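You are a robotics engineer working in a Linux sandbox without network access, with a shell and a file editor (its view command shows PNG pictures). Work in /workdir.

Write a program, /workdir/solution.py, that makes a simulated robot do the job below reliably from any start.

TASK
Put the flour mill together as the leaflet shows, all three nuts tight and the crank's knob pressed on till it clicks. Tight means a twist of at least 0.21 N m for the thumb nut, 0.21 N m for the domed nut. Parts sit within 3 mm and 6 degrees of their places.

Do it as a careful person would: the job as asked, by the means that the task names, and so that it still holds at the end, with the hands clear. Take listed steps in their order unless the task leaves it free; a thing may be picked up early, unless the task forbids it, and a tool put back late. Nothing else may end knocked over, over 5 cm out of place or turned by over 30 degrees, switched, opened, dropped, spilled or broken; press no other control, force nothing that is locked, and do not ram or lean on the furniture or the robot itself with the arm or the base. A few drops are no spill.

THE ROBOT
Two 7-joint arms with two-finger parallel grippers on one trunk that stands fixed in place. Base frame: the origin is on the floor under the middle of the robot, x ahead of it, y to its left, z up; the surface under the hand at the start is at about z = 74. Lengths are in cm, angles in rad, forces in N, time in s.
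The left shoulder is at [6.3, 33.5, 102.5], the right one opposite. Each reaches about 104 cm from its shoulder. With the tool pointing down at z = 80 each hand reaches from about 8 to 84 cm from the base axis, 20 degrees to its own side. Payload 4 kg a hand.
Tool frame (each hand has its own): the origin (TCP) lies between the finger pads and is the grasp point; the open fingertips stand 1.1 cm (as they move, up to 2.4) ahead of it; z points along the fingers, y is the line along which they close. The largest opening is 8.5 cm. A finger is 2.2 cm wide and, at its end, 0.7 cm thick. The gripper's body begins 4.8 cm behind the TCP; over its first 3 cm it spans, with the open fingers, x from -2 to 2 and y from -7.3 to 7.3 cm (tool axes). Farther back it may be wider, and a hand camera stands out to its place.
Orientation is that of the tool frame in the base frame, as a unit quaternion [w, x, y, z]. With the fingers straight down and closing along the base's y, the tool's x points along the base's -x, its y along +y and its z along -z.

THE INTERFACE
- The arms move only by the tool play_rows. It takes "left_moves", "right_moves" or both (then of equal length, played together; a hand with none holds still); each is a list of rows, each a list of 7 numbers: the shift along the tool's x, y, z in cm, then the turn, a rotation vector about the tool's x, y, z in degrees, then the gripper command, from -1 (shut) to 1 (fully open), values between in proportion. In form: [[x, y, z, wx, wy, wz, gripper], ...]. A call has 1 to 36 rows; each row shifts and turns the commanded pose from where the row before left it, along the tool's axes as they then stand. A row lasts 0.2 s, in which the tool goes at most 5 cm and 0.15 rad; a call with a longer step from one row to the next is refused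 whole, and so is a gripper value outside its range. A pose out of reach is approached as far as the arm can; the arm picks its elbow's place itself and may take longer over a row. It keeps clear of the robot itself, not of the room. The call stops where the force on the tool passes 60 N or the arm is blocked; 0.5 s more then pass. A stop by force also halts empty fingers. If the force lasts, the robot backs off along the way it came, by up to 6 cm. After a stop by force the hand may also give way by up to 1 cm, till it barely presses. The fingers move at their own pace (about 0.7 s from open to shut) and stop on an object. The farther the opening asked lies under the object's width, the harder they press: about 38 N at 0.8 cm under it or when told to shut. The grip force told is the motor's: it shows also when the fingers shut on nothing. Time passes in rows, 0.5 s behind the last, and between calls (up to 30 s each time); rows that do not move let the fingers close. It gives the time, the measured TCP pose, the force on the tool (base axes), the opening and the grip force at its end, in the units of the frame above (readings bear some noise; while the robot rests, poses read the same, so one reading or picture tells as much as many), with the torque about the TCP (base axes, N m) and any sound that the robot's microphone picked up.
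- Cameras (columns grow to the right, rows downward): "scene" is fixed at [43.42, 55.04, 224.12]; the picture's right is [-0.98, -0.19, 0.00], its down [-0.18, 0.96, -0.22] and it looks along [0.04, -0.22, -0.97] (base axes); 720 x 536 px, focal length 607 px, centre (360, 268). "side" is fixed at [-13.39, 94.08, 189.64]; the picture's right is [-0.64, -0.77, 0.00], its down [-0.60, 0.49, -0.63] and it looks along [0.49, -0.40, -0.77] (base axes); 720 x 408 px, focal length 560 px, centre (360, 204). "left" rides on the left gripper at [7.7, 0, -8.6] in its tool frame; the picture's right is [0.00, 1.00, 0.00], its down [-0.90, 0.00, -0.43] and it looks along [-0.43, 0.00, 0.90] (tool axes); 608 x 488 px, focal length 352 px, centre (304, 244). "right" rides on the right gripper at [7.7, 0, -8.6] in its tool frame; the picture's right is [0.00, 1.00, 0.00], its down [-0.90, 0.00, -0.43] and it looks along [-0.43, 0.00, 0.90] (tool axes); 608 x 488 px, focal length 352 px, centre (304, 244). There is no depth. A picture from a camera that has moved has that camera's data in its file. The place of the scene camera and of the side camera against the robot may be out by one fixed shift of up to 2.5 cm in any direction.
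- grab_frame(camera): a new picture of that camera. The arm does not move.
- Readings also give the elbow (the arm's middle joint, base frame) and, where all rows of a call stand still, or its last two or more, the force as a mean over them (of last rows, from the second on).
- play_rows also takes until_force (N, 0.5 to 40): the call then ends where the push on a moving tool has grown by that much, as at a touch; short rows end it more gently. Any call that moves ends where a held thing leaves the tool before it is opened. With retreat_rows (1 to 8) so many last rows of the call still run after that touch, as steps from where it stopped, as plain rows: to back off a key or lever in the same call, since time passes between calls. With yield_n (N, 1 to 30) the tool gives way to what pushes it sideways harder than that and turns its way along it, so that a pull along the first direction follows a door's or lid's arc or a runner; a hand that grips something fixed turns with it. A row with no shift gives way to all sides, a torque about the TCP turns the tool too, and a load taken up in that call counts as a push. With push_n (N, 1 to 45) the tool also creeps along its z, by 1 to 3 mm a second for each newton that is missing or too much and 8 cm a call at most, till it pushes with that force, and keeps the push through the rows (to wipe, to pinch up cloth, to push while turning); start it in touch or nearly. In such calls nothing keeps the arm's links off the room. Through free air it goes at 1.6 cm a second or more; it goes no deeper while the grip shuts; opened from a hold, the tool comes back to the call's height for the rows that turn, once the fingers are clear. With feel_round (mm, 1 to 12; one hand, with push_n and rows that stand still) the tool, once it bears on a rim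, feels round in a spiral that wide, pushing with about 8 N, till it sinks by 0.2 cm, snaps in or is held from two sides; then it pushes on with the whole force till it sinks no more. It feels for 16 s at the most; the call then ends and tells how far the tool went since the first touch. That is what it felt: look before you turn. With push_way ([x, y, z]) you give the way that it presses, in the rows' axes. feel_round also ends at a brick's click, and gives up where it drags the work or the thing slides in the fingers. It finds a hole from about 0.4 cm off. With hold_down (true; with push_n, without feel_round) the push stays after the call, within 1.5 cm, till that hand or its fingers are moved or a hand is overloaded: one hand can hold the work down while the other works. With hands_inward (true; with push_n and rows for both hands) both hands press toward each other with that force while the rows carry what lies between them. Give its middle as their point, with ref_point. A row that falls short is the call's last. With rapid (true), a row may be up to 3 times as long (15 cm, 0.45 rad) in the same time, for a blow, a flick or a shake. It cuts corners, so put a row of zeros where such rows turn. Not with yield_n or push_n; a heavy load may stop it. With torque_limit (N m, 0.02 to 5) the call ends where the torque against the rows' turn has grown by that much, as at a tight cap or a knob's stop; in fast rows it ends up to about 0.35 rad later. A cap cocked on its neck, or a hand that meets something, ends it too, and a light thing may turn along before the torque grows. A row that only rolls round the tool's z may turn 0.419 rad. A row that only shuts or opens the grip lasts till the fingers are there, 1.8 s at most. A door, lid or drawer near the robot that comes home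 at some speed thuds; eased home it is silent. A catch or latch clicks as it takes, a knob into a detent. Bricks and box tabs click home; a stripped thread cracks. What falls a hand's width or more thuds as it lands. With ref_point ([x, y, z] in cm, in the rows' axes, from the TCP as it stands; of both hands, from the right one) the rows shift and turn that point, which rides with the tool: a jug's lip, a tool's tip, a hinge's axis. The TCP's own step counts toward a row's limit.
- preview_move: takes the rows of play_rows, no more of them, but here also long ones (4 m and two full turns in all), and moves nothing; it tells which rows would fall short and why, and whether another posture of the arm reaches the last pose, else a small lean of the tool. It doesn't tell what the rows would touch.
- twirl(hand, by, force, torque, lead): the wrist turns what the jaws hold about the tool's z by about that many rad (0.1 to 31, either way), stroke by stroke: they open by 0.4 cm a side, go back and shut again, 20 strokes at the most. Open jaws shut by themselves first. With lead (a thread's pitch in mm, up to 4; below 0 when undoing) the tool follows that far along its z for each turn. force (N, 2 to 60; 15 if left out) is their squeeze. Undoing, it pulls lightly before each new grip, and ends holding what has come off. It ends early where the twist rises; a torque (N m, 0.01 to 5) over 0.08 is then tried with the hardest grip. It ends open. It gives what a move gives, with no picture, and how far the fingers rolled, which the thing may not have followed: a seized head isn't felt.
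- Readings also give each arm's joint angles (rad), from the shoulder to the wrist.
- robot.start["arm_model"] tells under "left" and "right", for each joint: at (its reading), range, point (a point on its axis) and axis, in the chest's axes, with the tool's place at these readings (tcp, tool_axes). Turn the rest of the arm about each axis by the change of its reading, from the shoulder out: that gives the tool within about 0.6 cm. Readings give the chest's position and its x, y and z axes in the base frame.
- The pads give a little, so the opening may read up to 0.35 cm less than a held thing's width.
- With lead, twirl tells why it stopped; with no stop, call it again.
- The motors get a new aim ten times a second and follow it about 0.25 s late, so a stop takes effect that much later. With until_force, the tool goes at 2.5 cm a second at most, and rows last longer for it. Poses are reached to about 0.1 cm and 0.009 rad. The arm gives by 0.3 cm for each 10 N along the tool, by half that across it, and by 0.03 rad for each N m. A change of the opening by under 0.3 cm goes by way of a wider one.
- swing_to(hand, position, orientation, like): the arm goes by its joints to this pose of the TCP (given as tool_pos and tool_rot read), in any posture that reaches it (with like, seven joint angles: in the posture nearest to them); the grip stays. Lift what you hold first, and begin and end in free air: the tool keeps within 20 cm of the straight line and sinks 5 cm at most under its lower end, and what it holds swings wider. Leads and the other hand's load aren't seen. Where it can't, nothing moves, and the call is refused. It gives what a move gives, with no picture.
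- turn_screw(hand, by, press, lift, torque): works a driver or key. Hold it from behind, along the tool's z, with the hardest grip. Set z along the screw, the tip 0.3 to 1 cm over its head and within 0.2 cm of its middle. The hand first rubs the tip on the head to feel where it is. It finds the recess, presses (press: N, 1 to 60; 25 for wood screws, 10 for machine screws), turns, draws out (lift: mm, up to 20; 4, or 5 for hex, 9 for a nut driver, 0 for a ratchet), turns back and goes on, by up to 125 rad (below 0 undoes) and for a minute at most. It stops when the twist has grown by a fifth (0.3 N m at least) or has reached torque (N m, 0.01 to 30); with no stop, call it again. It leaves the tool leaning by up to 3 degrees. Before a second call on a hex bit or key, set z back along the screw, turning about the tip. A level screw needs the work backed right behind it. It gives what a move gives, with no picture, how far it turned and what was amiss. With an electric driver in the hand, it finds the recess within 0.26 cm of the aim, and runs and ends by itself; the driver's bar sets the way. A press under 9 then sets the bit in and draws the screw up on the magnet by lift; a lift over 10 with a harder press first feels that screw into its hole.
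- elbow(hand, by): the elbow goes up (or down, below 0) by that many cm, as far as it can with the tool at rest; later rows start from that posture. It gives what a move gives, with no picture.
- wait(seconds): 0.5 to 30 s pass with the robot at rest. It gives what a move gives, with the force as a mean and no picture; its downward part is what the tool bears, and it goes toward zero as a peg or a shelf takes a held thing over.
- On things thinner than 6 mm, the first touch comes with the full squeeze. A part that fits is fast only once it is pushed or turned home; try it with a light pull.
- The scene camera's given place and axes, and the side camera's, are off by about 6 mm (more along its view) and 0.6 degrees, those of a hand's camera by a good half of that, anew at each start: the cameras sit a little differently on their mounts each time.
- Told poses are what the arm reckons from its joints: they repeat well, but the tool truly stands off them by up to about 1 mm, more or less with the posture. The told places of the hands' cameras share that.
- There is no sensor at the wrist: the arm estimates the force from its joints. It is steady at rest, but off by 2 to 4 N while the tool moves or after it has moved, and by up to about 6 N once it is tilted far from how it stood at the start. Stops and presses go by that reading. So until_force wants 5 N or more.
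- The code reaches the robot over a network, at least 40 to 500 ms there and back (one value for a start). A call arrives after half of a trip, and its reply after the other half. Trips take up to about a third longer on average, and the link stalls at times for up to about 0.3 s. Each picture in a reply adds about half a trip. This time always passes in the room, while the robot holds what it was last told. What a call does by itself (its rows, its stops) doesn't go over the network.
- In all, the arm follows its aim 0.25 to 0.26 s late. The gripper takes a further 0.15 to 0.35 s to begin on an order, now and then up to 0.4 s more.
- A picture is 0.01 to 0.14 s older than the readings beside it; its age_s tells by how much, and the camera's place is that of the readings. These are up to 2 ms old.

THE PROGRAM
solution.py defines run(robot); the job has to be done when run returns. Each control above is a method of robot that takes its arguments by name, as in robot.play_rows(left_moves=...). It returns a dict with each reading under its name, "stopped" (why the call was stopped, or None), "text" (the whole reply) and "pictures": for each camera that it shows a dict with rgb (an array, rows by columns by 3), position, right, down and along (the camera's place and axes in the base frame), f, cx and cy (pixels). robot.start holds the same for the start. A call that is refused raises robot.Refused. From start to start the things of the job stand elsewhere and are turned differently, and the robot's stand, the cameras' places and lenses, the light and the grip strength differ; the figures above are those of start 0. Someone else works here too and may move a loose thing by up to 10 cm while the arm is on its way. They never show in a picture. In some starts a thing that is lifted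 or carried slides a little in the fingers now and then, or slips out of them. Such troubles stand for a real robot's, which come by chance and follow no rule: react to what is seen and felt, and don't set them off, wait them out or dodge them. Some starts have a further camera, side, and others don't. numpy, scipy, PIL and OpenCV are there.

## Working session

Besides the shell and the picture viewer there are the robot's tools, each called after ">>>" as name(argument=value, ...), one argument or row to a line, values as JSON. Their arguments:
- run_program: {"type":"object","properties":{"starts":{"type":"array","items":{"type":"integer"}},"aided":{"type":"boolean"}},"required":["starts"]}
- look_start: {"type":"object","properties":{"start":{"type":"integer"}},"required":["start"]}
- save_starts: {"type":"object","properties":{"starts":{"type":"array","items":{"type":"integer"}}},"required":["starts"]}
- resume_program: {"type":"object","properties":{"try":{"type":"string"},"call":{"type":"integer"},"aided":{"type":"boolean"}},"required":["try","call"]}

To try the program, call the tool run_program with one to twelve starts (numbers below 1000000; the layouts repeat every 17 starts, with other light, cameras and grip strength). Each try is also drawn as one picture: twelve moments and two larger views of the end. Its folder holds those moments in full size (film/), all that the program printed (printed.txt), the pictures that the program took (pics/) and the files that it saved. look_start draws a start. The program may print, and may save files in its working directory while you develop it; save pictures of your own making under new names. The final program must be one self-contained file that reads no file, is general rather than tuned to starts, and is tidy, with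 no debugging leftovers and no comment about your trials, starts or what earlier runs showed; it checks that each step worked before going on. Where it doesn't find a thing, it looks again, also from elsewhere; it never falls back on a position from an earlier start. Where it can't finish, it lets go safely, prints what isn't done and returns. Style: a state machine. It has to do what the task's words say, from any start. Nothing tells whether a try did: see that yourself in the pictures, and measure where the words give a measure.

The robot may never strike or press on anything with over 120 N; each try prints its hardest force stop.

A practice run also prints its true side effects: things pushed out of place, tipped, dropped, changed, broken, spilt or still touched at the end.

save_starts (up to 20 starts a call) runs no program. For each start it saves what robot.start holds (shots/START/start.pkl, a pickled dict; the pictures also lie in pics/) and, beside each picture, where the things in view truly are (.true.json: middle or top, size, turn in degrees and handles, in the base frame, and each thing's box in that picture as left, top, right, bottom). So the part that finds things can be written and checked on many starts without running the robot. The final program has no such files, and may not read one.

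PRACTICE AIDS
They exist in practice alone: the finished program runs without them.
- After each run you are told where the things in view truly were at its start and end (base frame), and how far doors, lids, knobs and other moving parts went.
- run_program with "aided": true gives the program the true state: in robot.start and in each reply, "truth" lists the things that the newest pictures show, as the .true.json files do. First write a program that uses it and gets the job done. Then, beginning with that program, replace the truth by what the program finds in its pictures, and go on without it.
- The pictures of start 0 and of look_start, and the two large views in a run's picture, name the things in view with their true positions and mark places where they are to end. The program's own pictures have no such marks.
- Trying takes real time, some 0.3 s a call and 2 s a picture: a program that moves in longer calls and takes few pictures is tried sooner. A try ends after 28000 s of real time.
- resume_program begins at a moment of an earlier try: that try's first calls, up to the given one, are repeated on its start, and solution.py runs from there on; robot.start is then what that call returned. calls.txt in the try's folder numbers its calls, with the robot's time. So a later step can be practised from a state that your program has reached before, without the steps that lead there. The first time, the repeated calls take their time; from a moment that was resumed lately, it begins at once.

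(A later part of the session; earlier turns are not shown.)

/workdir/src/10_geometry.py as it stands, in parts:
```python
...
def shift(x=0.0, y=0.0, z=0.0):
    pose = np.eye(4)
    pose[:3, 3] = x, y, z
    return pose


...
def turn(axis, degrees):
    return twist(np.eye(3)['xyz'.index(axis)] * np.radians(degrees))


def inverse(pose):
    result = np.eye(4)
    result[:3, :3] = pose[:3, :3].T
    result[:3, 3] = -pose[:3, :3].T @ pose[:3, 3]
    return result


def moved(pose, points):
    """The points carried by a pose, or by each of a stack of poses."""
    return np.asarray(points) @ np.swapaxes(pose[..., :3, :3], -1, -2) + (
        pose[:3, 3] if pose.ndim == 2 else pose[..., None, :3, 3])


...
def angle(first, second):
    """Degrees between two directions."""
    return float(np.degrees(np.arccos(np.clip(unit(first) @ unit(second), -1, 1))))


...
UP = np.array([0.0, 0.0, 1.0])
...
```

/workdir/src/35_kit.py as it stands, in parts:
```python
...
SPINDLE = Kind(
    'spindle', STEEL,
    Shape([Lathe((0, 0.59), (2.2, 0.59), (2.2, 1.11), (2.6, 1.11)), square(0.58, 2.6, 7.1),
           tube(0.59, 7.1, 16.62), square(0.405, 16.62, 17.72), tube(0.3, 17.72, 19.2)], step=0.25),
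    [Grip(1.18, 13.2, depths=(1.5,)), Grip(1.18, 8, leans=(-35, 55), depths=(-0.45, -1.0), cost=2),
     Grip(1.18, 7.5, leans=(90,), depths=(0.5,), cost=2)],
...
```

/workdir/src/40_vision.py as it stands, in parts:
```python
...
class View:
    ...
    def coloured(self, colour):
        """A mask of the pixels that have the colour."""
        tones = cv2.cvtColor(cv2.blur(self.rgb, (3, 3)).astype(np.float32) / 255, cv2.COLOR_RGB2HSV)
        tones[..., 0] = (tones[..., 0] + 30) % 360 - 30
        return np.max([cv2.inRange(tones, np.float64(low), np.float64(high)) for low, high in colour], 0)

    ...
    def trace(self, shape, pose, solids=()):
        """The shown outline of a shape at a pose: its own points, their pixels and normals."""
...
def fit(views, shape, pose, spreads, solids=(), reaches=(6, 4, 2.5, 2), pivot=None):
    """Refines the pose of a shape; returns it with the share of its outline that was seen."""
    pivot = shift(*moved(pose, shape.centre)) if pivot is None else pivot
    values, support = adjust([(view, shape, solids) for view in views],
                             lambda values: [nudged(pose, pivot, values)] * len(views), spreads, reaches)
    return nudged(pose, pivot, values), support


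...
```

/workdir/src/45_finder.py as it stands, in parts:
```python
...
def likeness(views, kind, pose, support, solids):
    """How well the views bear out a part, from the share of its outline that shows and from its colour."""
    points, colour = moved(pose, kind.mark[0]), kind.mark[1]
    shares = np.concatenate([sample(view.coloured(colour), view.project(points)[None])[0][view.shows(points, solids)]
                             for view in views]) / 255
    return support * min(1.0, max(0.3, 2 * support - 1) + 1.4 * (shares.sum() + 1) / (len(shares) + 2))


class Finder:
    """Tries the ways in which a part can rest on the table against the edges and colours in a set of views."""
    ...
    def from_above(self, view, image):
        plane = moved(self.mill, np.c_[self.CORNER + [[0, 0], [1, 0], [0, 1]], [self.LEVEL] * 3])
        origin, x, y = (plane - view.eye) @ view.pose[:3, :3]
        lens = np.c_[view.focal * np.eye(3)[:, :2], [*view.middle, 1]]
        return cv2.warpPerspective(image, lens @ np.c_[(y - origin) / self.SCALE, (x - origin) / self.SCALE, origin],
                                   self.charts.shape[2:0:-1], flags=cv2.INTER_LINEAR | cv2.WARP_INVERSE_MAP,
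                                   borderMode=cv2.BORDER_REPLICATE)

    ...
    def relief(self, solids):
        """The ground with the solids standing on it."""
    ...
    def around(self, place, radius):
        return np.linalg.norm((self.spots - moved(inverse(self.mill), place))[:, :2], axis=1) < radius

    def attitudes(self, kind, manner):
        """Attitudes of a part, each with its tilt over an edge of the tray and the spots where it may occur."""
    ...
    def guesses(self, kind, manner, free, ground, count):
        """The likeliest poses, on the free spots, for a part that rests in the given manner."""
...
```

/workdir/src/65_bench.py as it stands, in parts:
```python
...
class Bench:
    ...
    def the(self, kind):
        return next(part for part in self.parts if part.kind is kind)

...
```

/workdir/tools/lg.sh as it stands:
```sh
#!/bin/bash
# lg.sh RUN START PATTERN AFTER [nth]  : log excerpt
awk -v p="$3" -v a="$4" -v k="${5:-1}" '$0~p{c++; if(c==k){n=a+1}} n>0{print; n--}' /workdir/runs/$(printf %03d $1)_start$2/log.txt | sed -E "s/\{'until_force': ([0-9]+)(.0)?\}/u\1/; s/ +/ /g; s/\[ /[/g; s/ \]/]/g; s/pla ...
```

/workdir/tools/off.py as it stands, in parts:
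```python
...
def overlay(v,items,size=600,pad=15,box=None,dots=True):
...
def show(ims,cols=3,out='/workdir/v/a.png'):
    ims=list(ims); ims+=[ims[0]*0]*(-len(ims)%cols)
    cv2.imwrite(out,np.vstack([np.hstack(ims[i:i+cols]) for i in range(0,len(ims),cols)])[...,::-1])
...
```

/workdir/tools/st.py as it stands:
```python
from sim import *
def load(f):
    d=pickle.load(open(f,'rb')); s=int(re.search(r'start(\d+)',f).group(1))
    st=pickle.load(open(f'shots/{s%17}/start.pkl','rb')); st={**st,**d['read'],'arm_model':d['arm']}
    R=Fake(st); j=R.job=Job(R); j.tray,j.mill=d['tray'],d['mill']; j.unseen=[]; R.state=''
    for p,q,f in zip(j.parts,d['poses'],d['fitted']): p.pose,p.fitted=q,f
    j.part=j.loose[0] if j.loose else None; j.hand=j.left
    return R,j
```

```bash
cd /workdir && cat tools/drops.py; grep -h -E "has left the fingers" runs/*/printed.txt | sort | uniq -c | sort -rn; grep -l -E "(spindle|pillar|bridge bar) has left the fingers" runs/*/printed.txt; ls tools
```

```text
import re,sys,glob,numpy as np
for n in sys.argv[1:]:
  for r in sorted(glob.glob(f'/workdir/runs/{int(n):03d}_*')):
    try: L=open(r+'/log.txt').read().split('\n')
    except: continue
    st=''
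    for i,l in enumerate(L):
        if re.match('[A-Z]',l): st=l.split(' cpu')[0]
        if 'held thing left' in l:
            m=re.search(r'part \[(.*?)\]',l); at=np.array(m[1].split(),float).round(0) if m else None
            f=next((k for k in L[i:] if k.startswith('    found') and st.split(' ',1)[1] in k),'')
            m=re.search(r'array\(\[(.*?)\]\), (\d+)',f)
            print(r[-12:].replace('start',''),st,l.split()[3],at,'->',(np.array(m[1].split(','),float).round(0),m[2]) if m else f)
      5 The drawer has left the fingers.
      5 The bearing has left the fingers.
      4 The thumb nut has left the fingers.
      3 The upper millstone has left the fingers.
      3 The crank has left the fingers.
      3 The bridge bar has left the fingers.
      2 The lower millstone has left the fingers.
      2 The hopper has left the fingers.
      1 The spindle has left the fingers.
      1 The pillar has left the fingers.
      1 The knob has left the fingers.
      1 The feed worm has left the fingers.
      1 The domed nut has left the fingers.
runs/017_start1029/printed.txt
runs/017_start1750/printed.txt
runs/021_start1956/printed.txt
runs/021_start2059/printed.txt
runs/021_start2574/printed.txt
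ba.py
bench.py
bench2.py
build.sh
c1.py
c2.py
c3.py
c4.py
c5.py
cal1.py
cal2.py
cal3.py
col.py
d1.py
data.py
dims.py
dn.py
drift.py
drops.py
ed.py
ends.py
find1.py
find2.py
find3.py
find4.py
fing.py
geo.py
joint.py
lagerr.py
lg.sh
ll.sh
mc.py
mont.py
nudge.py
off.py
par.sh
plan1.py
prof.py
prof2.py
r1.py
r2.py
r3.py
res.py
rough.py
side.py
sim.py
sim2.py
sim3.py
slips.py
st.py
sum.py
t1.py
t2.py
t3.py
t4.py
t5.py
t6.py
t7.py
t8.py
t9.py
tr.py
truth_all.py
vw.py
```

```bash
cd /workdir && cat exp/dbg.py && cat tools/vw.py && cat tools/bench2.py && cat src/30_shapes.py
```

```text
# ======== debug wrapper
import pickle, time, traceback, sys
np.set_printoptions(suppress=True,precision=2,linewidth=200)
_D=dict(n=0,job=None,calls=0,state='')
_log=open('log.txt','w'); _full=open('full.txt','w'); _fits=open('fits.pkl','wb')
def log(*a): print(*a,file=_log,flush=True)
def _m(p):
    j=_D['job']; return moved(inverse(j.mill),p) if j and j.mill is not None else np.array(p)
def _name(shape): return next((k for k,v in globals().items() if v is shape or getattr(v,'shape',None) is shape),'?')
_call=Link.call
def _c(self,control,**a):
    _D['calls']+=1
    t0=time.time(); r=_call(self,control,**a); _D['w'+control]=_D.get('w'+control,0)+time.time()-t0
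    if control=='grab_frame': _D['truth']=r.get('truth'); return r
    print('#',_D['calls'],control,r['text'],file=_full,flush=True)
    h=a.get('hand') or ('left' if 'left_moves' in a else 'right'); hand=getattr(_D['job'],h)
    o={k:v for k,v in a.items() if k not in('left_moves','right_moves','position','orientation','like','hand','push_way')}
    rows=a.get(h+'_moves'); known=('left','right','chest','time_s','stopped','text','pictures','truth')
    log(f"  #{_D['calls']} {r['time_s']:.0f}s {h[0]} {control[:5]}{len(rows) if rows else ''}",o or '',_m(hand.pose[:3,3]),'F',np.round(hand.read('ft_force')).astype(int),'w',hand.width,
        ('part %s'%_m((hand.pose@_D['job'].held)[:3,3])) if _D['job'].held is not None else '','TOUCH' if 'as much as was asked' in (r['stopped'] or '') else r['stopped'] or '',{k:v for k,v in r.items() if not k.startswith(known)} or '')
    return r
Link.call=_c
_look=Hand.look
def _l(self):
    v=_look(self); _D['n']+=1; v.n=_D['n']; j=_D['job']; t=_D.get('truth'); t=t.get('things') if isinstance(t,dict) else t
    pickle.dump(dict(png=cv2.imencode('.png',v.rgb)[1],told=v.told,pose=v.pose,focal=v.focal,middle=v.middle,tag=self.name[0]+_D['state'],width=self.width,mill=j.mill,truth=t,held=j.held),open(f"v{v.n:03d}.pkl",'wb'))
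    log(f"  look v{v.n} call {_D['calls']}",*[f"TRUE {_m(x['centre'])} yaw {x['yaw']} tilt {x['tilt']} z {x['foot_top_z']}" for x in t or [] if j.part and j.part.kind.name in x['name']])
    return v
Hand.look=_l
_fit=fit
def fit(views,shape,pose,spreads,solids=(),*a,**k):
    p,s=_fit(views,shape,pose,spreads,solids,*a,**k); who=sys._getframe(1).f_code.co_name
    if who=='refit': who=sys._getframe(2).f_code.co_name
    if who not in('sightings','tried','fit_held'):
        log(f"    fit {who} {_name(shape)} sup {s:.2f} c {_m(moved(p,shape.centre))} d {moved(p,shape.centre)-moved(pose,shape.centre)} rot {np.degrees(rotation_between(pose,p)).round(1)} yaw {heading(p):.1f} tilt {angle(p[:3,2],UP):.1f}")
        pickle.dump((views[-1].n,_D['state'],who,_name(shape),pose,p,s),_fits); _fits.flush()
    return p,s
_fh=fit_held
def fit_held(view,kind,pose,*a):
    p,s=_fh(view,kind,pose,*a); shape=kind.shape
    log(f"    fit inspect_load {_name(shape)} sup {s:.2f} c {_m(moved(p,shape.centre))} d {moved(p,shape.centre)-moved(pose,shape.centre)} rot {np.degrees(rotation_between(pose,p)).round(1)} yaw {heading(p):.1f} tilt {angle(p[:3,2],UP):.1f}")
    pickle.dump((view.n,_D['state'],'inspect_load',_name(shape),pose,p,s),_fits); _fits.flush()
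    return p,s
_lk=likeness
def likeness(*a):
    s=_lk(*a)
    if sys._getframe(1).f_code.co_name!='sightings': log(f'    likeness {s:.2f}')
    return s
_sg=Finder.sightings
def _s2(self,parts,taken):
    R=_sg(self,parts,taken); k=parts[0].kind
    if _D['state']!='survey' and _D['job'].part in parts or k is DOMED_NUT: log('    seen',k.name,*[f'{sc:.2f} {_m(moved(q,k.shape.centre)).round(1)} t{angle(q[:3,2],UP):.0f} |' for sc,q in sorted(R,key=lambda x:-x[0])[:3]])
    return R
Finder.sightings=_s2
_wg=Job.wiggle
def _w(self,c,r): log(f'    wiggle at {c:.2f} reach {r:.2f}'); return _wg(self,c,r)
Job.wiggle=_w
def _wrap(name):
    f=getattr(Job,name)
    def g(self):
        _D['job']=self; _D['state']=name
        log(f"{name.upper()} {self.part.kind.name if self.part else ''} cpu {time.process_time():.0f}",{k:round(v) for k,v in _D.items() if k[0]=='w'} if name in('choose','finish') else '')
        try: r=f(self)
        except Setback as e: log('!! SETBACK',name,self.part.kind.name if self.part else '',e); raise
        except Exception: log('!! '+traceback.format_exc()); raise
        if name=='approach' and self.move: m=self.move; log(f"    move {m.hand.name} cost {m.cost:.1f} fam {m.option.grasp.family[1:]} w {m.option.grasp.width} spin {m.option.grasp.spin} open {m.option.opening:.1f} ->",None if m.target is None else (_m(m.target[:3,3]),round(heading(m.target)),round(angle(m.target[:3,2],UP))))
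        if name=='carry': log('    lead_in',self.lead_in)
        if name in('survey','search'):
            for p in self.parts:
                if not p.fitted and (name=='survey' or p is self.part or p.pose is None): log('    found',p.kind.name,None if p.pose is None else (_m(p.centre),round(angle(p.pose[:3,2],UP))))
        if name in('survey','search','check','set_down'):
            pickle.dump(dict(mill=self.mill,tray=self.tray,corr=[h.correction for h in self.hands],poses=[p.pose for p in self.parts],fitted=[p.fitted for p in self.parts],read={k:v for k,v in self.link.readings.items() if k!='pictures'},arm=self.link.robot.start['arm_model']),open(f"s{_D['calls']:04d}.pkl",'wb'))
        return r
    setattr(Job,name,g)
for _s in State:
    if _s is not State.END: _wrap(_s.name.lower())
from off import *
r=glob.glob(f'runs/{int(sys.argv[1]):03d}_start{sys.argv[2]}')[0]; ims=[]
F=[]; f=open(r+'/fits.pkl','rb')
try:
    while 1: F.append(pickle.load(f))
except EOFError: pass
for a in sys.argv[3:]:
    n=int(re.match(r'\d+',a)[0]); v=lv(f'{r}/v{n:03d}.pkl'); it={x[3]+x[2]:(getattr(globals()[x[3]],'shape',globals()[x[3]]),x[5],()) for x in sorted(F,key=lambda x:x[6]) if x[0]==n}
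    it=list(it.values())
    if 'm' in a: it.append((MILL,v.d['mill'],()))
    ims.append(label(overlay(v,it,500,box=None if 'z' in a else (304,244,304),dots='n' not in a),f"{n} {v.d['tag']}"))
show(ims,min(3,len(ims)))
from bench import *
C=cases([10,11]); h=int(sys.argv[1]); held=None; np.set_printoptions(precision=2); out=[]
runs=sorted({c[0] for c in C})[h::2]
for r,n,state,k,v,p,t in C:
    if r not in runs: continue
    if state!='pick': p=v.tool@held
    p,s=fit_held(v,k,p,moved(v.tool,[0,0,tip_reach(v.d['width'])-1]),(),state!='pick'); held=inverse(v.tool)@p
    if state!='carry' or not t: continue
    m=v.d['mill']; m=shift(*m[:2,3])@turn('z',heading(m))
    T=v.d['truth']; sol=[q.at(p) for q in k.shape.solids]
    for q in leaflet():
        c=moved(m@q.seat,q.kind.shape.centre)
        if any(q.kind.name in x['name'] and np.linalg.norm(x['centre']-c)<1 for x in T): sol+=[z.at(m@q.seat) for z in q.kind.shape.solids]
    o=None
    for j in list(range(n,0,-1))+list(range(n,n+5)):
        try: TT=pickle.load(open(v.file[:-7]+'%03d.pkl'%j,'rb'))['truth'] or []
        except FileNotFoundError: continue
        B=[x for x in TT if 'bearing' in x['name'] and np.linalg.norm(x['centre']-moved(m,[0,0,81.8]))<1]
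        if B: o=np.array(B[0]['centre'])-[0,0,81.8]; break
    if o is None: continue
    E=[]
    for sz in (1e-4,.1):
        mm,sm=fit([v],BODY,m,(.15,.15,sz,1e-4,1e-4,.3),sol,(5,3,2,2),m)
        E.append(moved(p,k.shape.centre)-mm[:3,3]-(t['centre']-o))
    out.append((r,n,k.name,s,sm,len(v.trace(BODY,m,sol)[0]),mm[2,3],*E,n-j))
pickle.dump(out,open(f'/tmp/bench{h}.pkl','wb'))


# ---------------------------------------------------------------- shapes and their outlines

def spaced(length, step):
    """Shares along an edge that keep off its ends."""
    count = max(2, int(round(length / step)))
    return (np.arange(count)[:, None] + 0.5) / count


class Block:
    """A box-shaped piece of a shape."""

    def __init__(self, *bounds):
        self.solids = [box(*bounds)]
        self.low, self.high = np.sort(np.reshape(bounds, (3, 2)), axis=1).T.astype(float)

    def depth(self, points):
        return np.minimum(points - self.low, self.high - points).min(-1)

    def edges(self, step):
        for corner in itertools.product(*zip(self.low, self.high)):
            for axis, length in enumerate(self.high - corner):
                if length > 0:
                    points = corner + spaced(length, step) * length * np.eye(3)[axis]
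                    yield points, np.tile(np.eye(3)[axis], (len(points), 1))

    def horizons(self, eye, step):
        return []


class Lathe:
    """A round piece of a shape, given as (height, radius) pairs from the bottom up."""

    def __init__(self, *profile, pose=np.eye(4)):
        self.heights, self.radii = np.array(profile, float).T
        self.pose, self.back = pose, inverse(pose)
        self.walls = [(*low, *high) for low, high in zip(profile, profile[1:]) if high[0] > low[0]]
        self.solids = []
        for z0, r0, z1, r1 in self.walls:
            cuts = np.linspace((z0, r0), (z1, r1), 2 + int(abs(r1 - r0) / 0.7))
            self.solids += [post(max(a[1], b[1]), a[0], b[0]).at(pose) for a, b in zip(cuts, cuts[1:])]

    def depth(self, points):
        x, y, z = np.moveaxis(moved(self.back, points), -1, 0)
        return np.minimum(np.interp(z, self.heights, self.radii) - np.hypot(x, y),
                          np.minimum(z - self.heights[0], self.heights[-1] - z))

    def edges(self, step):
        for height, radius in zip(self.heights, self.radii):
            angles = 2 * np.pi * spaced(max(2 * np.pi * radius, 16 * step), step)[:, 0]
            cos, sin = np.cos(angles), np.sin(angles)
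            yield (moved(self.pose, np.c_[radius * cos, radius * sin, height + 0 * cos]),
                   np.c_[-sin, cos, 0 * cos] @ self.pose[:3, :3].T)

    def horizons(self, eye, step):
        """The lines along which the walls curve out of sight."""
        x, y, z = moved(self.back, eye)
        for z0, r0, z1, r1 in self.walls:
            cosine = (r0 + (z - z0) * (r1 - r0) / (z1 - z0)) / (np.hypot(x, y) + 1e-9)
            if abs(cosine) < 1 and np.hypot(z1 - z0, r1 - r0) > 0.3:
                for side in np.arctan2(y, x) + np.arccos(cosine) * np.array([-1, 1]):
                    out = np.array([np.cos(side), np.sin(side), 0])
                    low, high = moved(self.pose, [r0 * out + z0 * UP, r1 * out + z1 * UP])
                    seen = np.linalg.norm(np.cross(high - low, unit(eye - low)))
                    points = low + spaced(seen, step) * (high - low)
                    yield points, np.tile(unit(high - low), (len(points), 1))


class Fluted(Lathe):
    """A round piece whose radius ripples `count` times, by the share `ripple` either way."""

    def __init__(self, count, ripple, *profile):
        super().__init__(*profile)
        self.count, self.ripple = count, ripple

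    def swell(self, points):
        wave = np.cos(self.count * np.arctan2(points[..., 1], points[..., 0]))
        return 1 + self.ripple * wave[..., None] * [1, 1, 0]

    def depth(self, points):
        return super().depth(points / self.swell(points))

    def edges(self, step):
        for points, tangents in super().edges(step):
            here, ahead = (each * self.swell(each) for each in (points, points + 0.01 * tangents))
            yield here, unit(ahead - here)


def tube(radius, z0, z1, x=0.0):
    return Lathe((z0, radius), (z1, radius), pose=shift(x))


def square(half, z0, z1):
    return Block(-half, half, -half, half, z0, z1)


class Shape:
    """Pieces less holes; tells which edges show from a given eye point."""

    def __init__(self, pieces, holes=(), step=0.2):
        self.pieces, self.holes, self.step = pieces, holes, step
        self.solids = [solid for piece in pieces for solid in piece.solids]
        edges = [edge for piece in [*pieces, *holes] for edge in piece.edges(step)]
        points, tangents = (np.vstack(each) for each in zip(*edges))
        first = unit(np.cross(tangents, [0.31, 0.53, 0.79]))
        second = np.cross(tangents, first)
        filled = np.mean([self.inside(points + 0.05 * (np.cos(a) * first + np.sin(a) * second))
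                          for a in np.arange(24) * np.pi / 12], 0)
        keep = (filled > 0.05) & (filled < 0.95)
        self.points, self.tangents = points[keep], tangents[keep]
        self.sharp = np.abs(filled[keep] - 0.5) > 0.15
        self.low, self.high = self.points.min(0), self.points.max(0)
        self.centre, self.size = (self.low + self.high) / 2, float(np.linalg.norm(self.high - self.low))
        self.march = np.r_[0.12, np.arange(0.3, min(self.size, 14), 0.27)]

    @cached_property
    def core(self):
        """Points scattered through the material."""
        points = np.random.default_rng(0).uniform(self.low, self.high, (4000, 3))
        return points[self.inside(points, 0.08)][:150]

    def inside(self, points, margin=0.0):
        result = np.any([piece.depth(points) > margin for piece in self.pieces], 0)
        for hole in self.holes:
            result &= hole.depth(points) < -margin
        return result

    def outline(self, eye):
        """Points and tangents of the edges that the eye sees."""
        edges = [(self.points, self.tangents)]
        edges += [edge for piece in self.pieces for edge in piece.horizons(eye, self.step)]
        points, tangents = (np.vstack(each) for each in zip(*edges))
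        rays = unit(eye - points)
        shown = ~self.inside(points - 0.2 * rays, 0.005)
        shown[:len(self.sharp)] |= self.sharp
        shown &= ~self.inside(points + self.march[:, None, None] * rays, 0.01).any(0)
        shown &= np.abs((rays * tangents).sum(1)) < 0.97
        return points[shown], tangents[shown]
```

```bash
cd /workdir && python tools/drops.py 15 17 21 | cut -c1-150; cat src/60_planner.py
```

```text
015_136 PICK lower millstone play_6 [-7. 44. 81.] -> (array([-7., 46., 76.]), '18')
015_136 CARRY feed worm swing [ 2. 29. 93.] -> (array([-0., 35., 76.]), '90')
015_136 CARRY crank swing [-10. -17. 100.] -> (array([ -9., -22.,  78.]), '0')
015_617 PICK upper millstone play_6 [-6. 41. 81.] -> (array([-6., 41., 76.]), '0')
015_720 CARRY bearing swing [-15. -41. 100.] -> (array([-15., -42.,  76.]), '0')
015_823 CARRY drawer swing [ 0. 26. 88.] -> (array([-0., 26., 77.]), '0')
015_823 PICK drawer play_6 [-0. 26. 81.] -> (array([-0., 26., 77.]), '0')
17_1029 SET_DOWN thumb nut swing [  6.  -0. 101.] -> (array([ 9.,  9., 75.]), '0')
17_1029 PICK drawer play_6 [ 0. 27. 80.] -> (array([-0., 27., 77.]), '0')
17_1029 PICK bridge bar play_6 [-17. -28.  82.] -> (array([-17., -28.,  76.]), '0')
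17_1029 CARRY thumb nut swing [ -9. -14. 108.] -> (array([ -9., -14.,  76.]), '0')
17_1647 PICK hopper play_6 [-14.  18.  81.] -> (array([-13.,  18.,  79.]), '0')
17_1750 SET_DOWN upper millstone swing [-1. 22. 92.] -> (array([-1., 39., 76.]), '0')
17_1750 PICK bridge bar play_6 [-17. -28.  82.] -> (array([-17., -28.,  76.]), '0')
17_1853 CARRY bearing swing [-4. 30. 99.] -> (array([-3., 30., 76.]), '0')
21_2059 PICK hopper play_7 [-14.  18.  81.] -> (array([-13.,  18.,  79.]), '0')
21_2059 CARRY pillar swing [  1.   2. 108.] -> (array([ -0., -26.,  81.]), '0')
21_2059 CARRY crank swing [ -4.   1. 102.] -> (array([-13.,   0.,  77.]), '0')
21_2059 PICK domed nut play_7 [  7. -25.  81.] -> (array([  7., -25.,  76.]), '0')
21_2162 CARRY drawer swing [ 0. 26. 87.] -> (array([ 0., 26., 77.]), '0')
21_2162 CARRY lower millstone swing [  2.   6. 101.] -> (array([ 5., 16., 76.]), '0')
21_2162 CARRY thumb nut swing [ 0. -8. 99.] -> (array([ -7., -36.,  76.]), '0')
21_2574 CARRY spindle swing [ 2.  2. 88.] -> (array([-20.,  32.,  85.]), '0')
21_2883 PICK bearing play_6 [ -2. -21.  81.] -> (array([ -2., -21.,  76.]), '0')
21_2883 CARRY upper millstone swing [-7. 47. 94.] -> (array([-6., 47., 75.]), '0')


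# ---------------------------------------------------------------- choosing grasps

# A grasp that works at one place: the fingers' opening, and the posture in which to hover before it.
Option = namedtuple('Option', 'cost grasp opening posture')
# A pick with one hand, where to set the part down (None means its seat), and whether it is to topple there.
Move = namedtuple('Move', 'cost hand option target topples', defaults=[False])
NO_MOVE = Move(np.inf, None, None, None)
# Attitudes from which a long, flat part falls upright; the gentler ones come first.
TOPPLING = [turn('x', 45), turn('x', -45)], [turn('y', -60)]
# Small changes to a grasp that may get the hand into a tight spot.
SKEWS = [shift(x) @ turn('y', lean) @ turn('x', tilt)
         for tilt, lean, x in itertools.product((0, 8, -8), (0, 5, -5), (0, 0.6, -0.6))][1:]
HOVER = 6.0
STRAIGHT_UP = line(0 * UP, HOVER * UP)


def skewed(grasp, skew, rank):
    """The grasp with the hand shifted and turned about its fingertips."""
    reach = tip_reach(grasp.width)
    return grasp._replace(tool=grasp.tool @ shift(z=reach - 0.1) @ skew @ shift(z=-reach), slope=grasp.slope + 0.15,
                          cost=grasp.cost + FETCH_ONLY + 1, family=(*grasp.family, rank))


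def options(hand, grasps, pose, lane, solids, slacks=(2.2, 0.8), margin=0.25):
    """The grasps of a part at a pose from which the hand can draw back through the offsets of `lane`."""
    tools = pose @ np.array([grasp.tool for grasp in grasps])
    widths = np.array([grasp.width for grasp in grasps])
    costs = np.array([grasp.cost for grasp in grasps]) + 6 * np.abs(tools[:, 2, 1])
    costs += 0.15 * np.maximum(-np.sign(hand.chain.shoulder[1]) * (tools[:, 1, 3] - 25 * tools[:, 1, 2]) - 15, 0)
    openings = np.zeros(len(grasps))
    sensible = (tools[:, 2, 2] < 0.1) & (np.abs(tools[:, 2, 1]) < [grasp.slope for grasp in grasps])
    for width, (rank, slack) in itertools.product(set(widths), enumerate(slacks)):
        rows = np.flatnonzero(sensible & (widths == width) & (openings == 0))
        balls = np.vstack([hand_balls(min(width + slack, WIDEST)), hand_balls(width)])
        pads = balls[:, 3] < 0.4
        room = np.full(len(grasps), 1.5)
        for offset in lane:
            centres = moved(tools[rows], balls[:, :3]) + offset
            room[rows] = np.minimum(room[rows], clearance(solids + hand.body, centres[:, ~pads], balls[~pads, 3], 1.5))
            pad_room = clearance(solids, centres[:, pads], balls[pads, 3], 0.5) + 0.17
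            rows = rows[np.minimum(room[rows], pad_room) > margin]
        openings[rows] = min(width + slack, WIDEST)
        beside = clearance(solids, moved(tools[rows], balls[pads, :3]) + 0.4 * UP, balls[pads, 3], 0.5)
        costs[rows] += 1.5 * rank + 1.2 * (1.5 - room[rows]) ** 2 + 8 * (0.5 - beside)
    rows = np.flatnonzero(openings)
    if not len(rows):
        return []
    strains, postures = hand.reach(np.stack([shift(*lane[-1]) @ tools[rows], tools[rows]], 1), solids, margin)
    return sorted((Option(costs[row] + strain, grasps[row], openings[row], posture)
                   for row, strain, posture in zip(rows, strains, postures) if np.isfinite(strain)),
                  key=lambda option: option.cost)


def free_spots(tray, kind, solids, away_from=None):
    """Roomy spots of the tray, those near the mill's front first; away from points, they keep off that front too."""
    spots = np.array([(x, y, BOARD + 1.3) for x in (-15, -12, -8, -4, 0) for y in range(-38, 39, 2)])
    standing = [solid for solid in solids if solid.pose[2, 3] > BOARD]
    room = clearance(standing, moved(tray, spots)[:, None], enough=3.5 + kind.shape.size / 2)
    merit = room - 0.1 * np.abs(spots[:, 1])
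    if away_from is not None:
        gaps = np.linalg.norm(moved(tray, spots)[:, None] - away_from, axis=2).min(1)
        merit[np.minimum(np.abs(spots[:, 1]) - 11, gaps - 6) < kind.shape.size / 2] = -np.inf
    for _ in range(4):
        best = spots[merit.argmax()]
        merit[np.linalg.norm(spots - best, axis=1) < 7] = -np.inf
        yield best


class Planner:
    """Finds the next move that brings a part nearer to its seat: straight there, or to a free spot of the tray."""

    def __init__(self, hands, tray, part, way_out, seat, lane, solids):
        self.hands, self.tray, self.kind, self.solids = hands, tray, part.kind, solids
        self.attitude = placed(part.pose, 0)
        self.grasps = self.workable(self.kind.grasps)
        self.start = self.picks(part, self.grasps, way_out)
        for rank, skew in enumerate(SKEWS if self.hardship > 20 else ()):
            if sum(option.cost < 20 for option in self.start.values()) > 3:
                break
            grasps = self.workable([skewed(grasp, skew, rank) for grasp in self.kind.grasps])
            found = self.picks(part, grasps, way_out)
            self.start.update(found)
            self.grasps += [grasp for grasp in grasps if any(grasp.family == family for _, family, _ in found)]
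        self.seat = self.place(seat, [grasp for grasp in self.grasps if self.can_fit(grasp)], lane, (0.8,))

    @property
    def hardship(self):
        """The cost of the best way to pick the part up."""
        return min((option.cost for option in self.start.values()), default=np.inf)

    def workable(self, grasps):
        """The grasps in which the part keeps clear of the hand's body."""
        spots, clear = np.vstack([thinned(self.kind.shape.points, 150), self.kind.shape.core[:50]]), {}
        for grasp in grasps:
            if grasp.family not in clear:
                balls = hand_balls(grasp.width)
                balls = balls[balls[:, 2] < -2]
                gaps = np.linalg.norm(moved(grasp.tool, balls[:, :3])[:, None] - spots, axis=2) - balls[:, 3:]
                clear[grasp.family] = gaps.min() > 0.1
        return [grasp for grasp in grasps if clear[grasp.family]]

    def picks(self, part, grasps, way_out):
        """The options where the part rests. Grasps that failed cost more, and after a miss less room has to do."""
        failures = [sum(np.abs(part.pose @ grasp.tool - tool).max() < 0.45 for tool in part.failed_grasps)
                    for grasp in grasps]
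        grasps = [grasp._replace(cost=grasp.cost + 3 * count ** 2) for grasp, count in zip(grasps, failures)]
        slacks, margin = ((2.2, 0.8, 0.45), -0.05) if part.doubts(part.pose) else ((2.2, 0.8), 0.25)
        return self.place(part.pose, grasps, way_out, slacks, margin)

    def can_fit(self, grasp):
        """A nut has to be held along its axis, and a drawer so that the camera sees the mill."""
        if self.kind in NUTS and grasp.tool[2, 2] > -0.99 or self.kind is DRAWER and grasp.tool[0, 0] < -0.1:
            return False
        return grasp.cost < FETCH_ONLY

    def place(self, pose, grasps=None, lane=STRAIGHT_UP, slacks=(2.2, 0.8), margin=0.25):
        """The best option at a pose for each hand and each distinct way to hold the part."""
        return {(hand, option.grasp.family, option.grasp.spin % (self.kind.period or 1)): option for hand in self.hands
                for option in options(hand, grasps or self.grasps, pose, lane, self.solids, slacks, margin)[::-1]}

    @staticmethod
    def link(first, second, target=None, onward=0.0):
        moves = [Move(first[key].cost + second[key].cost + onward, key[0], first[key], target)
                 for key in first if key in second and np.isfinite(onward)]
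        return min(moves, key=lambda move: move.cost, default=NO_MOVE)

    def stages(self, spot, attitudes, yaws=range(0, 360, 45)):
        """The part resting at a spot of the tray in each of the attitudes, with its options there."""
        shape, found = self.kind.shape, []
        for attitude, yaw in itertools.product(attitudes, yaws):
            pose = turn('z', yaw) @ attitude @ shift(*-shape.centre)
            pose = self.tray @ shift(*spot[:2], BOARD - moved(pose, shape.points)[:, 2].min()) @ pose
            if clearance(self.solids, moved(pose, shape.points) + 0.7 * UP) > 0.6:
                found.append((pose, self.place(pose)))
        return found

    def set_down(self, spot, aside):
        """The best move to a spot: to stand upright, or else half way there, to topple, or just as the part lies."""
        period, lying, all_round = self.kind.period, self.kind.lying, range(0, 360, 45)
        unturned = max([np.eye(4), *lying, turn('x', 180)], key=lambda each: each[2] @ self.attitude[2])
        tiers = [([np.eye(4)], range(0, period or 1, 30 if period == 90 else 45), False), (lying[:1], all_round, False),
                 *((attitudes, all_round, True) for attitudes in TOPPLING if period > 90),
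                 ([unturned], all_round, False)]
        later = []
        for attitudes, yaws, topples in tiers:
            moves, reached = [], []
            for pose, place in self.stages(spot, attitudes, yaws):
                if pose[2, 2] > 0.999:
                    onward = 0 if aside else self.link(place, self.seat).cost
                elif topples:
                    onward = 12 + 10 * abs(pose[2, 0])
                else:
                    onward = 0.6 * min((self.link(place, then).cost + rest for then, rest in later), default=np.inf)
                moves.append(self.link(self.start, place, pose, onward + 5)._replace(topples=topples))
                reached.append((place, onward + 5))
            if any(move.hand for move in moves):
                return min(moves, key=lambda move: move.cost)
            later += reached
        return NO_MOVE

    def next_move(self, away_from=None, is_started=False):
        """A part that is only to be taken away from some points, or is not upright, is set down on the tray first."""
        aside = away_from is not None
        is_ready = self.attitude[2, 2] > 0.999 or is_started or self.kind is SPINDLE
        best = self.link(self.start, {} if aside else self.seat, onward=0 if is_ready else 25)
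        for spot in free_spots(self.tray, self.kind, self.solids, away_from):
            if best.cost < (11 if best.target is None else 23) or not self.start:
                break
            best = min(best, self.set_down(spot, aside), key=lambda move: move.cost)
        return best
```

```bash
cd /workdir && cat tools/off.py && W=190 tools/lg.sh 21 2574 "^PICK spindle" 22 && W=190 tools/lg.sh 21 2059 "SETBACK carry pillar" 45
```

```text
import glob,pickle,sys,re,json
for f in sorted(glob.glob('/workdir/src/*.py')): exec(compile(open(f).read(),f,'exec'))
np.set_printoptions(suppress=True,precision=3,linewidth=170)
def lv(f):
    d=pickle.load(open(f,'rb')); T=d['told']
    v=View(dict(right=T[:3,0],down=T[:3,1],along=T[:3,2],position=T[:3,3],rgb=cv2.imdecode(d['png'],1),f=d['focal'],cx=d['middle'][0]+.5,cy=d['middle'][1]+.5))
    v.pose=d['pose']; v.d=d; v.tool=T@inverse(CAMERA_MOUNT); v.file=f
    if 'width' in d: v.blockers=[s.at(v.tool) for s in hand_solids(d['width'])]
    return v
def overlay(v,items,size=600,pad=15,box=None,dots=True):
    P=[v.trace(s,p,sol)[1] for s,p,sol in items]; P=np.vstack(P) if P else np.zeros((0,2))
    if box is None:
        if len(P): c=(P.min(0)+P.max(0))/2; r=(P.max(0)-P.min(0)).max()/2+pad
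        else: c=np.array([304,244]); r=304
    else: c=np.array(box[:2]); r=box[2]
    k=size/2/r; A=np.array([[k,0,size/2-k*c[0]],[0,k,size/2-k*c[1]]])
    im=cv2.warpAffine(v.rgb,A,(size,size),flags=cv2.INTER_CUBIC)
    if dots:
      for p in P: cv2.circle(im,tuple(np.round((A@[*p,1])*8).astype(int)),8 if size>=400 else 5,(0,120,255),-1,cv2.LINE_AA,3)
    return im
def label(im,t): cv2.putText(im,t,(3,13),0,.42,(0,0,0),3,cv2.LINE_AA); cv2.putText(im,t,(3,13),0,.42,(0,255,255),1,cv2.LINE_AA); return im
def show(ims,cols=3,out='/workdir/v/a.png'):
    ims=list(ims); ims+=[ims[0]*0]*(-len(ims)%cols)
    cv2.imwrite(out,np.vstack([np.hstack(ims[i:i+cols]) for i in range(0,len(ims),cols)])[...,::-1])
def truth(s):
    T={}
    for f in glob.glob(f'/workdir/shots/{s%17}/pics/*.true.json'):
        for t in json.load(open(f))['things']: T[(t['name'],tuple(t['centre']))]=t
    return list(T.values())
def fits(r):
    f=open(r+'/fits.pkl','rb'); o=[]
    while True:
        try: o.append(pickle.load(f))
        except EOFError: return o
PICK spindle cpu 128 
 #210 445s l p2 [2.72 -17.23 95.82] F [-1 -2 0] w 3.36 
 #211 448s l p10 u8 [2.72 -17.25 90.79] F [-2 -1 -1] w 3.36 
 #212 449s l p2 [2.71 -17.24 90.84] F [-2 -1 -2] w 3.36 
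 #213 450s l p1 [2.71 -17.24 90.84] F [-2 -1 -2] w 1.2 
 #214 452s l p6 [2.73 -17.19 96.93] F [0 -3 -3] w 1.2 part [2.77 -17.2 81.29] 
 look v54 call 215
 fit load SPINDLE sup 0.59 c [2.79 -17.18 90.83] d [0 0 -0.02] rot [0.2 -0.1 -0.4] yaw -0.8 tilt 0.3
CARRY spindle cpu 130 
 #216 456s l swing [1.71 1.82 104.03] F [0 -1 1] w 0.0 part [1.72 1.88 88.37] stopped (left hand): the held thing left the tool; the commanded pose is now the measured one 
!! SETBACK carry spindle the left arm stopped short
RECOVER spindle cpu 130 
 #217 458s l p1 [1.71 1.82 104.08] F [1 -1 1] w 0.99 
SEARCH spindle cpu 130 
 #218 471s l swing [-2.53 7.04 110.14] F [-1 -1 -1] w 0.99 
 #219 473s l p1 [-2.53 7.04 110.13] F [-1 -1 -1] w 8.49 
 look v55 call 220
 #221 484s l swing [-2.52 -7.04 110.17] F [0 -1 -2] w 8.49 
 look v56 call 222
 #223 488s l swing [-5.36 9.23 106.6] F [0 -1 1] w 8.49 
 look v57 call 224
 fit track BODY sup 0.80 c [-1.21 -0.01 85.99] d [-0.1 -0.01 0.] rot [0 0 -0.1] yaw -0.1 tilt 0.0
 fit track BODY sup 0.80 c [-1.22 -0.01 85.99] d [-0.01 -0.01 0.] rot [0 0 -0.1] yaw -0.1 tilt 0.0
!! SETBACK carry pillar the left arm stopped short
RECOVER pillar cpu 146 
 #404 919s l p1 [1.33 1.18 118.15] F [0 -1 0] w 1.01 
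SEARCH pillar cpu 146 
 #405 927s l swing [-1.31 14.83 111.61] F [0 -1 2] w 1.01 
 #406 929s l p1 [-1.31 14.83 111.62] F [0 -1 2] w 8.51 
 look v80 call 407
 #408 938s l swing [1.33 0.13 111.6] F [1 -2 0] w 8.51 
 look v81 call 409
 #410 942s l swing [-6.83 15.67 108.01] F [2 -2 1] w 8.51 
 look v82 call 411
 fit track BODY sup 0.79 c [-1.13 0.02 85.99] d [-0.02 0.02 0.] rot [0 0 -0.] yaw -0.0 tilt 0.0
 fit track BODY sup 0.79 c [-1.13 0.02 85.99] d [-0.03 0.02 0.] rot [0 0 -0.] yaw -0.0 tilt 0.0
 fit find_started PILLAR sup 0.10 c [-0.01 7.53 88.09] d [0 0.03 -0.01] rot [-0.6 -0.5 0.] yaw -0.0 tilt 0.8
 fit find_started PILLAR sup 0.17 c [-0.02 7.49 99.36] d [-0.01 -0.01 -0.03] rot [0.2 0.2 -0.] yaw -0.0 tilt 0.3
 fit find_started PILLAR sup 0.14 c [-0.05 7.43 102.39] d [-0.04 -0.07 -0.] rot [0.1 0.9 -0.] yaw -0.0 tilt 0.9
 fit find_started PILLAR sup 0.15 c [0 7.48 99.13] d [0.01 -0.02 0.04] rot [-0.4 0.5 -0.] yaw -0.0 tilt 0.6
 likeness 0.06
 likeness 0.10
 likeness 0.08
 likeness 0.09
 #412 947s l swing [-7.41 -5.65 103.98] F [1 0 0] w 8.51 
 #413 949s l swing [-7.43 -5.66 95.95] F [1 -1 1] w 8.51 
 look v83 call 414
 #415 950s l swing [-7.34 -5.78 104.06] F [1 -2 0] w 8.51 
 #416 953s l swing [-5.21 9.18 104.04] F [0 -2 1] w 8.51 
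 #417 955s l swing [-5.27 9.13 94.1] F [2 0 2] w 8.51 
 look v84 call 418
 #419 957s l swing [-5.36 9.07 104.1] F [0 -1 -1] w 8.51 
 #420 960s l swing [8.47 -7.25 104.] F [1 0 0] w 8.51 
 #421 962s l swing [8.43 -7.23 96.01] F [0 -1 1] w 8.51 
 look v85 call 422
 #423 964s l swing [10.04 4.37 96.02] F [1 -2 -1] w 8.51 
 look v86 call 424
 seen pillar 0.85 [0 -25.7 81.1] t0 | 0.12 [-21.5 -4.5 81.1] t0 | 0.07 [12.6 16.1 79.9] t0 |
 found pillar (array([-0.01, -25.66, 81.1]), 0)
CHOOSE pillar cpu 150 {'wswing_to': 642, 'wgrab_frame': 106, 'wprows': 847}
APPROACH pillar cpu 150 
 #425 968s l p1 [10.08 4.29 96.] F [0 0 0] w 4.2 
 #426 974s l swing [-0.2 -25.72 92.07] F [2 -2 1] w 4.2 
 look v87 call 427
 fit measure PILLAR sup 0.79 c [-0.02 -25.67 81.1] d [-0.01 -0.01 -0.] rot [0 0 -0.] yaw -0.0 tilt 0.0
 fit measure PILLAR sup 0.81 c [-0.03 -25.67 81.1] d [-0.02 -0.01 -0.] rot [0 0 -0.] yaw -0.0 tilt 0.0
 likeness 0.79
 move left cost 1.9 fam (0, 0, 15, 1.5) w 2.0 spin 15 open 4.2 -> None
PICK pillar cpu 151 
```

```bash
cd /workdir && export OMP_NUM_THREADS=1 OPENBLAS_NUM_THREADS=1 && cat > tools/sp.py <<'E'
from st import *
import time
r='runs/021_start2574'
R,j=load(r+'/s0204.pkl')
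sp=j.the(SPINDLE); sp.pose=None; sp.last_seen=moved(j.mill,[1.72,1.88,98.0])
loc=[lv(f'{r}/v{n:03d}.pkl') for n in range(58,62)]; glo=[lv(f'{r}/v{n:03d}.pkl') for n in range(62,81)]
screens=j.screens([sp])
if __name__=='__main__':
    res=[]
    for tilt in (20,25,30,35):
      for yaw in (85,95,105):
        g=j.mill@shift(3.2,-9.8,83.7)@turn('z',yaw)@turn('y',tilt)@shift(*-SPINDLE.shape.centre)
        p,s=fit(loc,SPINDLE.shape,g,(.4,.4,.3,6,6,10),screens,(12,7,5,4,3,2)); res.append((s,likeness(loc,SPINDLE,p,s,screens),p))
    s,l,p=max(res,key=lambda x:x[0]); print(s,l,moved(inverse(j.mill)@p,SPINDLE.shape.centre),angle(p[:3,2],UP),p[:3,2],(inverse(j.mill)@p)[:3,3])
    pickle.dump(p,open('/tmp/sp.pkl','wb'))
    for v in loc+glo:
        n=len(v.trace(SPINDLE.shape,p,screens)[0])
        if n>20:
            s=fit([v],SPINDLE.shape,p,np.ones(6)*.05,screens,(2,))[1]; print(v.file[-8:],n,round(s,2),round(likeness([v],SPINDLE,p,s,screens),2))
    show([overlay(v,[(SPINDLE.shape,p,screens)],450) for v in loc[:3]]+[overlay(v,[(SPINDLE.shape,p,screens)],450,dots=False) for v in loc[:3]])
E
python tools/sp.py
```

```text
0.5719583524004118 0.5719583524004118 [ 3.23  -9.744 83.659] 30.015665872293088 [0.005 0.5   0.866] [  3.179 -14.546  75.347]
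v058.pkl 234 0.57 0.5
v059.pkl 216 0.54 0.54
v060.pkl 230 0.59 0.59
v061.pkl 203 0.59 0.59
v062.pkl 116 0.42 0.27
v063.pkl 256 0.51 0.51
v064.pkl 164 0.36 0.24
v065.pkl 222 0.6 0.6
v071.pkl 107 0.5 0.5
v072.pkl 250 0.47 0.47
v073.pkl 106 0.53 0.47
v074.pkl 251 0.26 0.26
v075.pkl 254 0.42 0.42
v076.pkl 77 0.28 0.28
v077.pkl 175 0.4 0.4
v078.pkl 163 0.52 0.52
```

View /workdir/v/a.png

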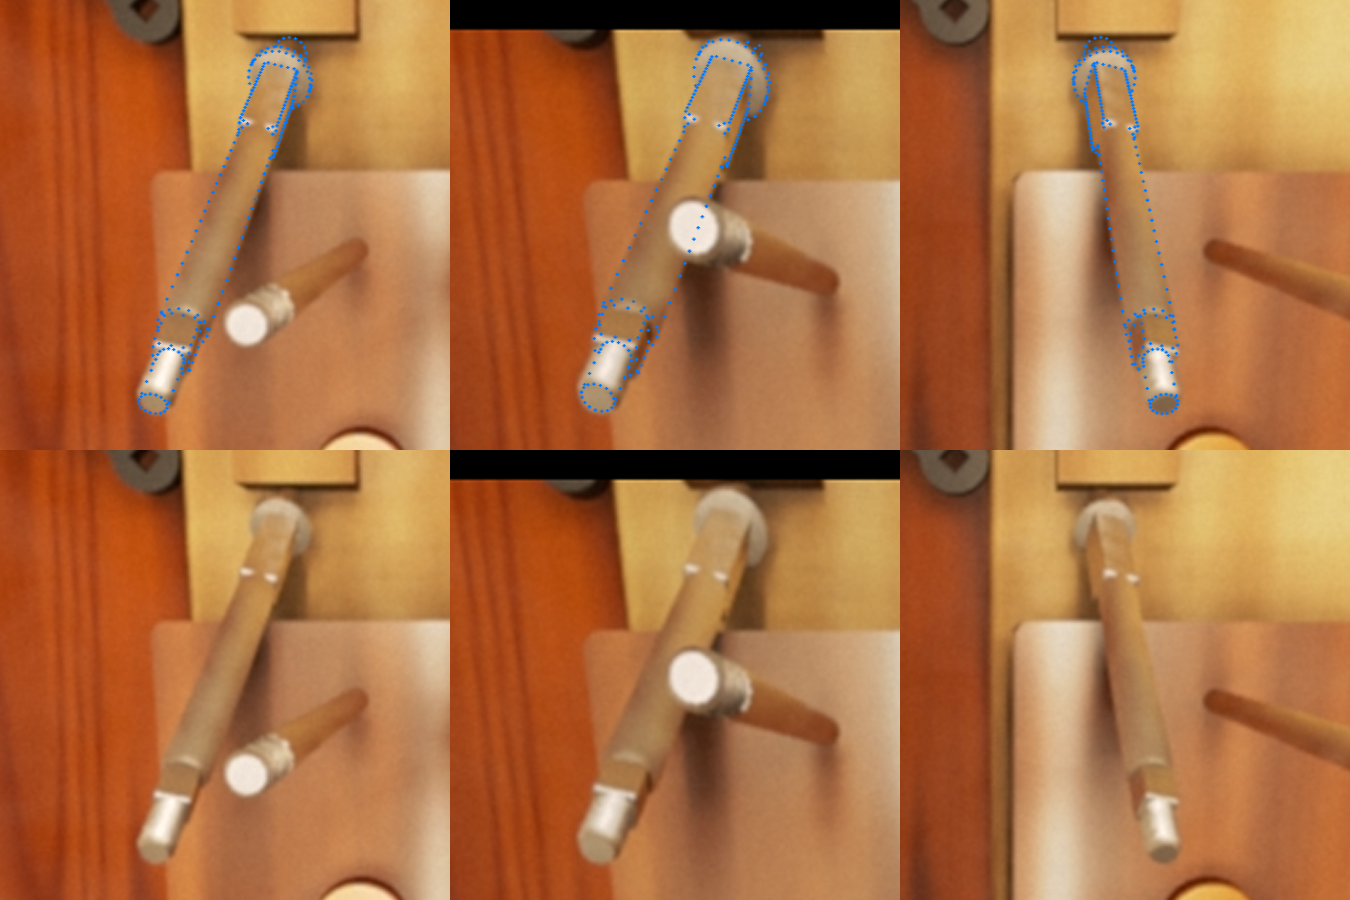

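```bash
cd /workdir && export OMP_NUM_THREADS=1 OPENBLAS_NUM_THREADS=1 && cat > tools/sp2.py <<'E'
from sp import *
P=pickle.load(open('/tmp/sp.pkl','rb')); k=SPINDLE
for views in (loc,glo):
    taken=[s for p in j.parts if p is not sp for s in p.solids]
    F=Finder(views,j.tray,j.screens(j.parts))
    for chart, view in zip(F.charts, F.views): chart[..., 8] = F.from_above(view, view.coloured(k.colour))
    free=F.around(sp.last_seen,15); ground=F.relief(taken)
    t=time.time(); G=F.guesses(k,'tumbled',free,ground,300); print('guess t',time.time()-t,len(G),len(F.attitudes(k,'tumbled')))
    c=moved(P,k.shape.centre)
    for i,g in enumerate(G):
        d=np.linalg.norm(moved(g,k.shape.centre)-c); a=angle(g[:3,2],P[:3,2])
        if d<4 and a<25:
            t=time.time(); p,s=fit(loc,k.shape,g,(.4,.4,.3,6,6,10),screens,(7,5,4,3,2)); print(i,moved(g,k.shape.centre)-c,round(a),round(s,2),round(time.time()-t,2))
E
python tools/sp2.py
```

```text
guess t 21.58552885055542 85 1672
23 [0.111 0.26  0.144] 0 0.57 0.38
guess t 23.842205047607422 63 1672
23 [-0.239  0.26   0.144] 2 0.35 0.19
```

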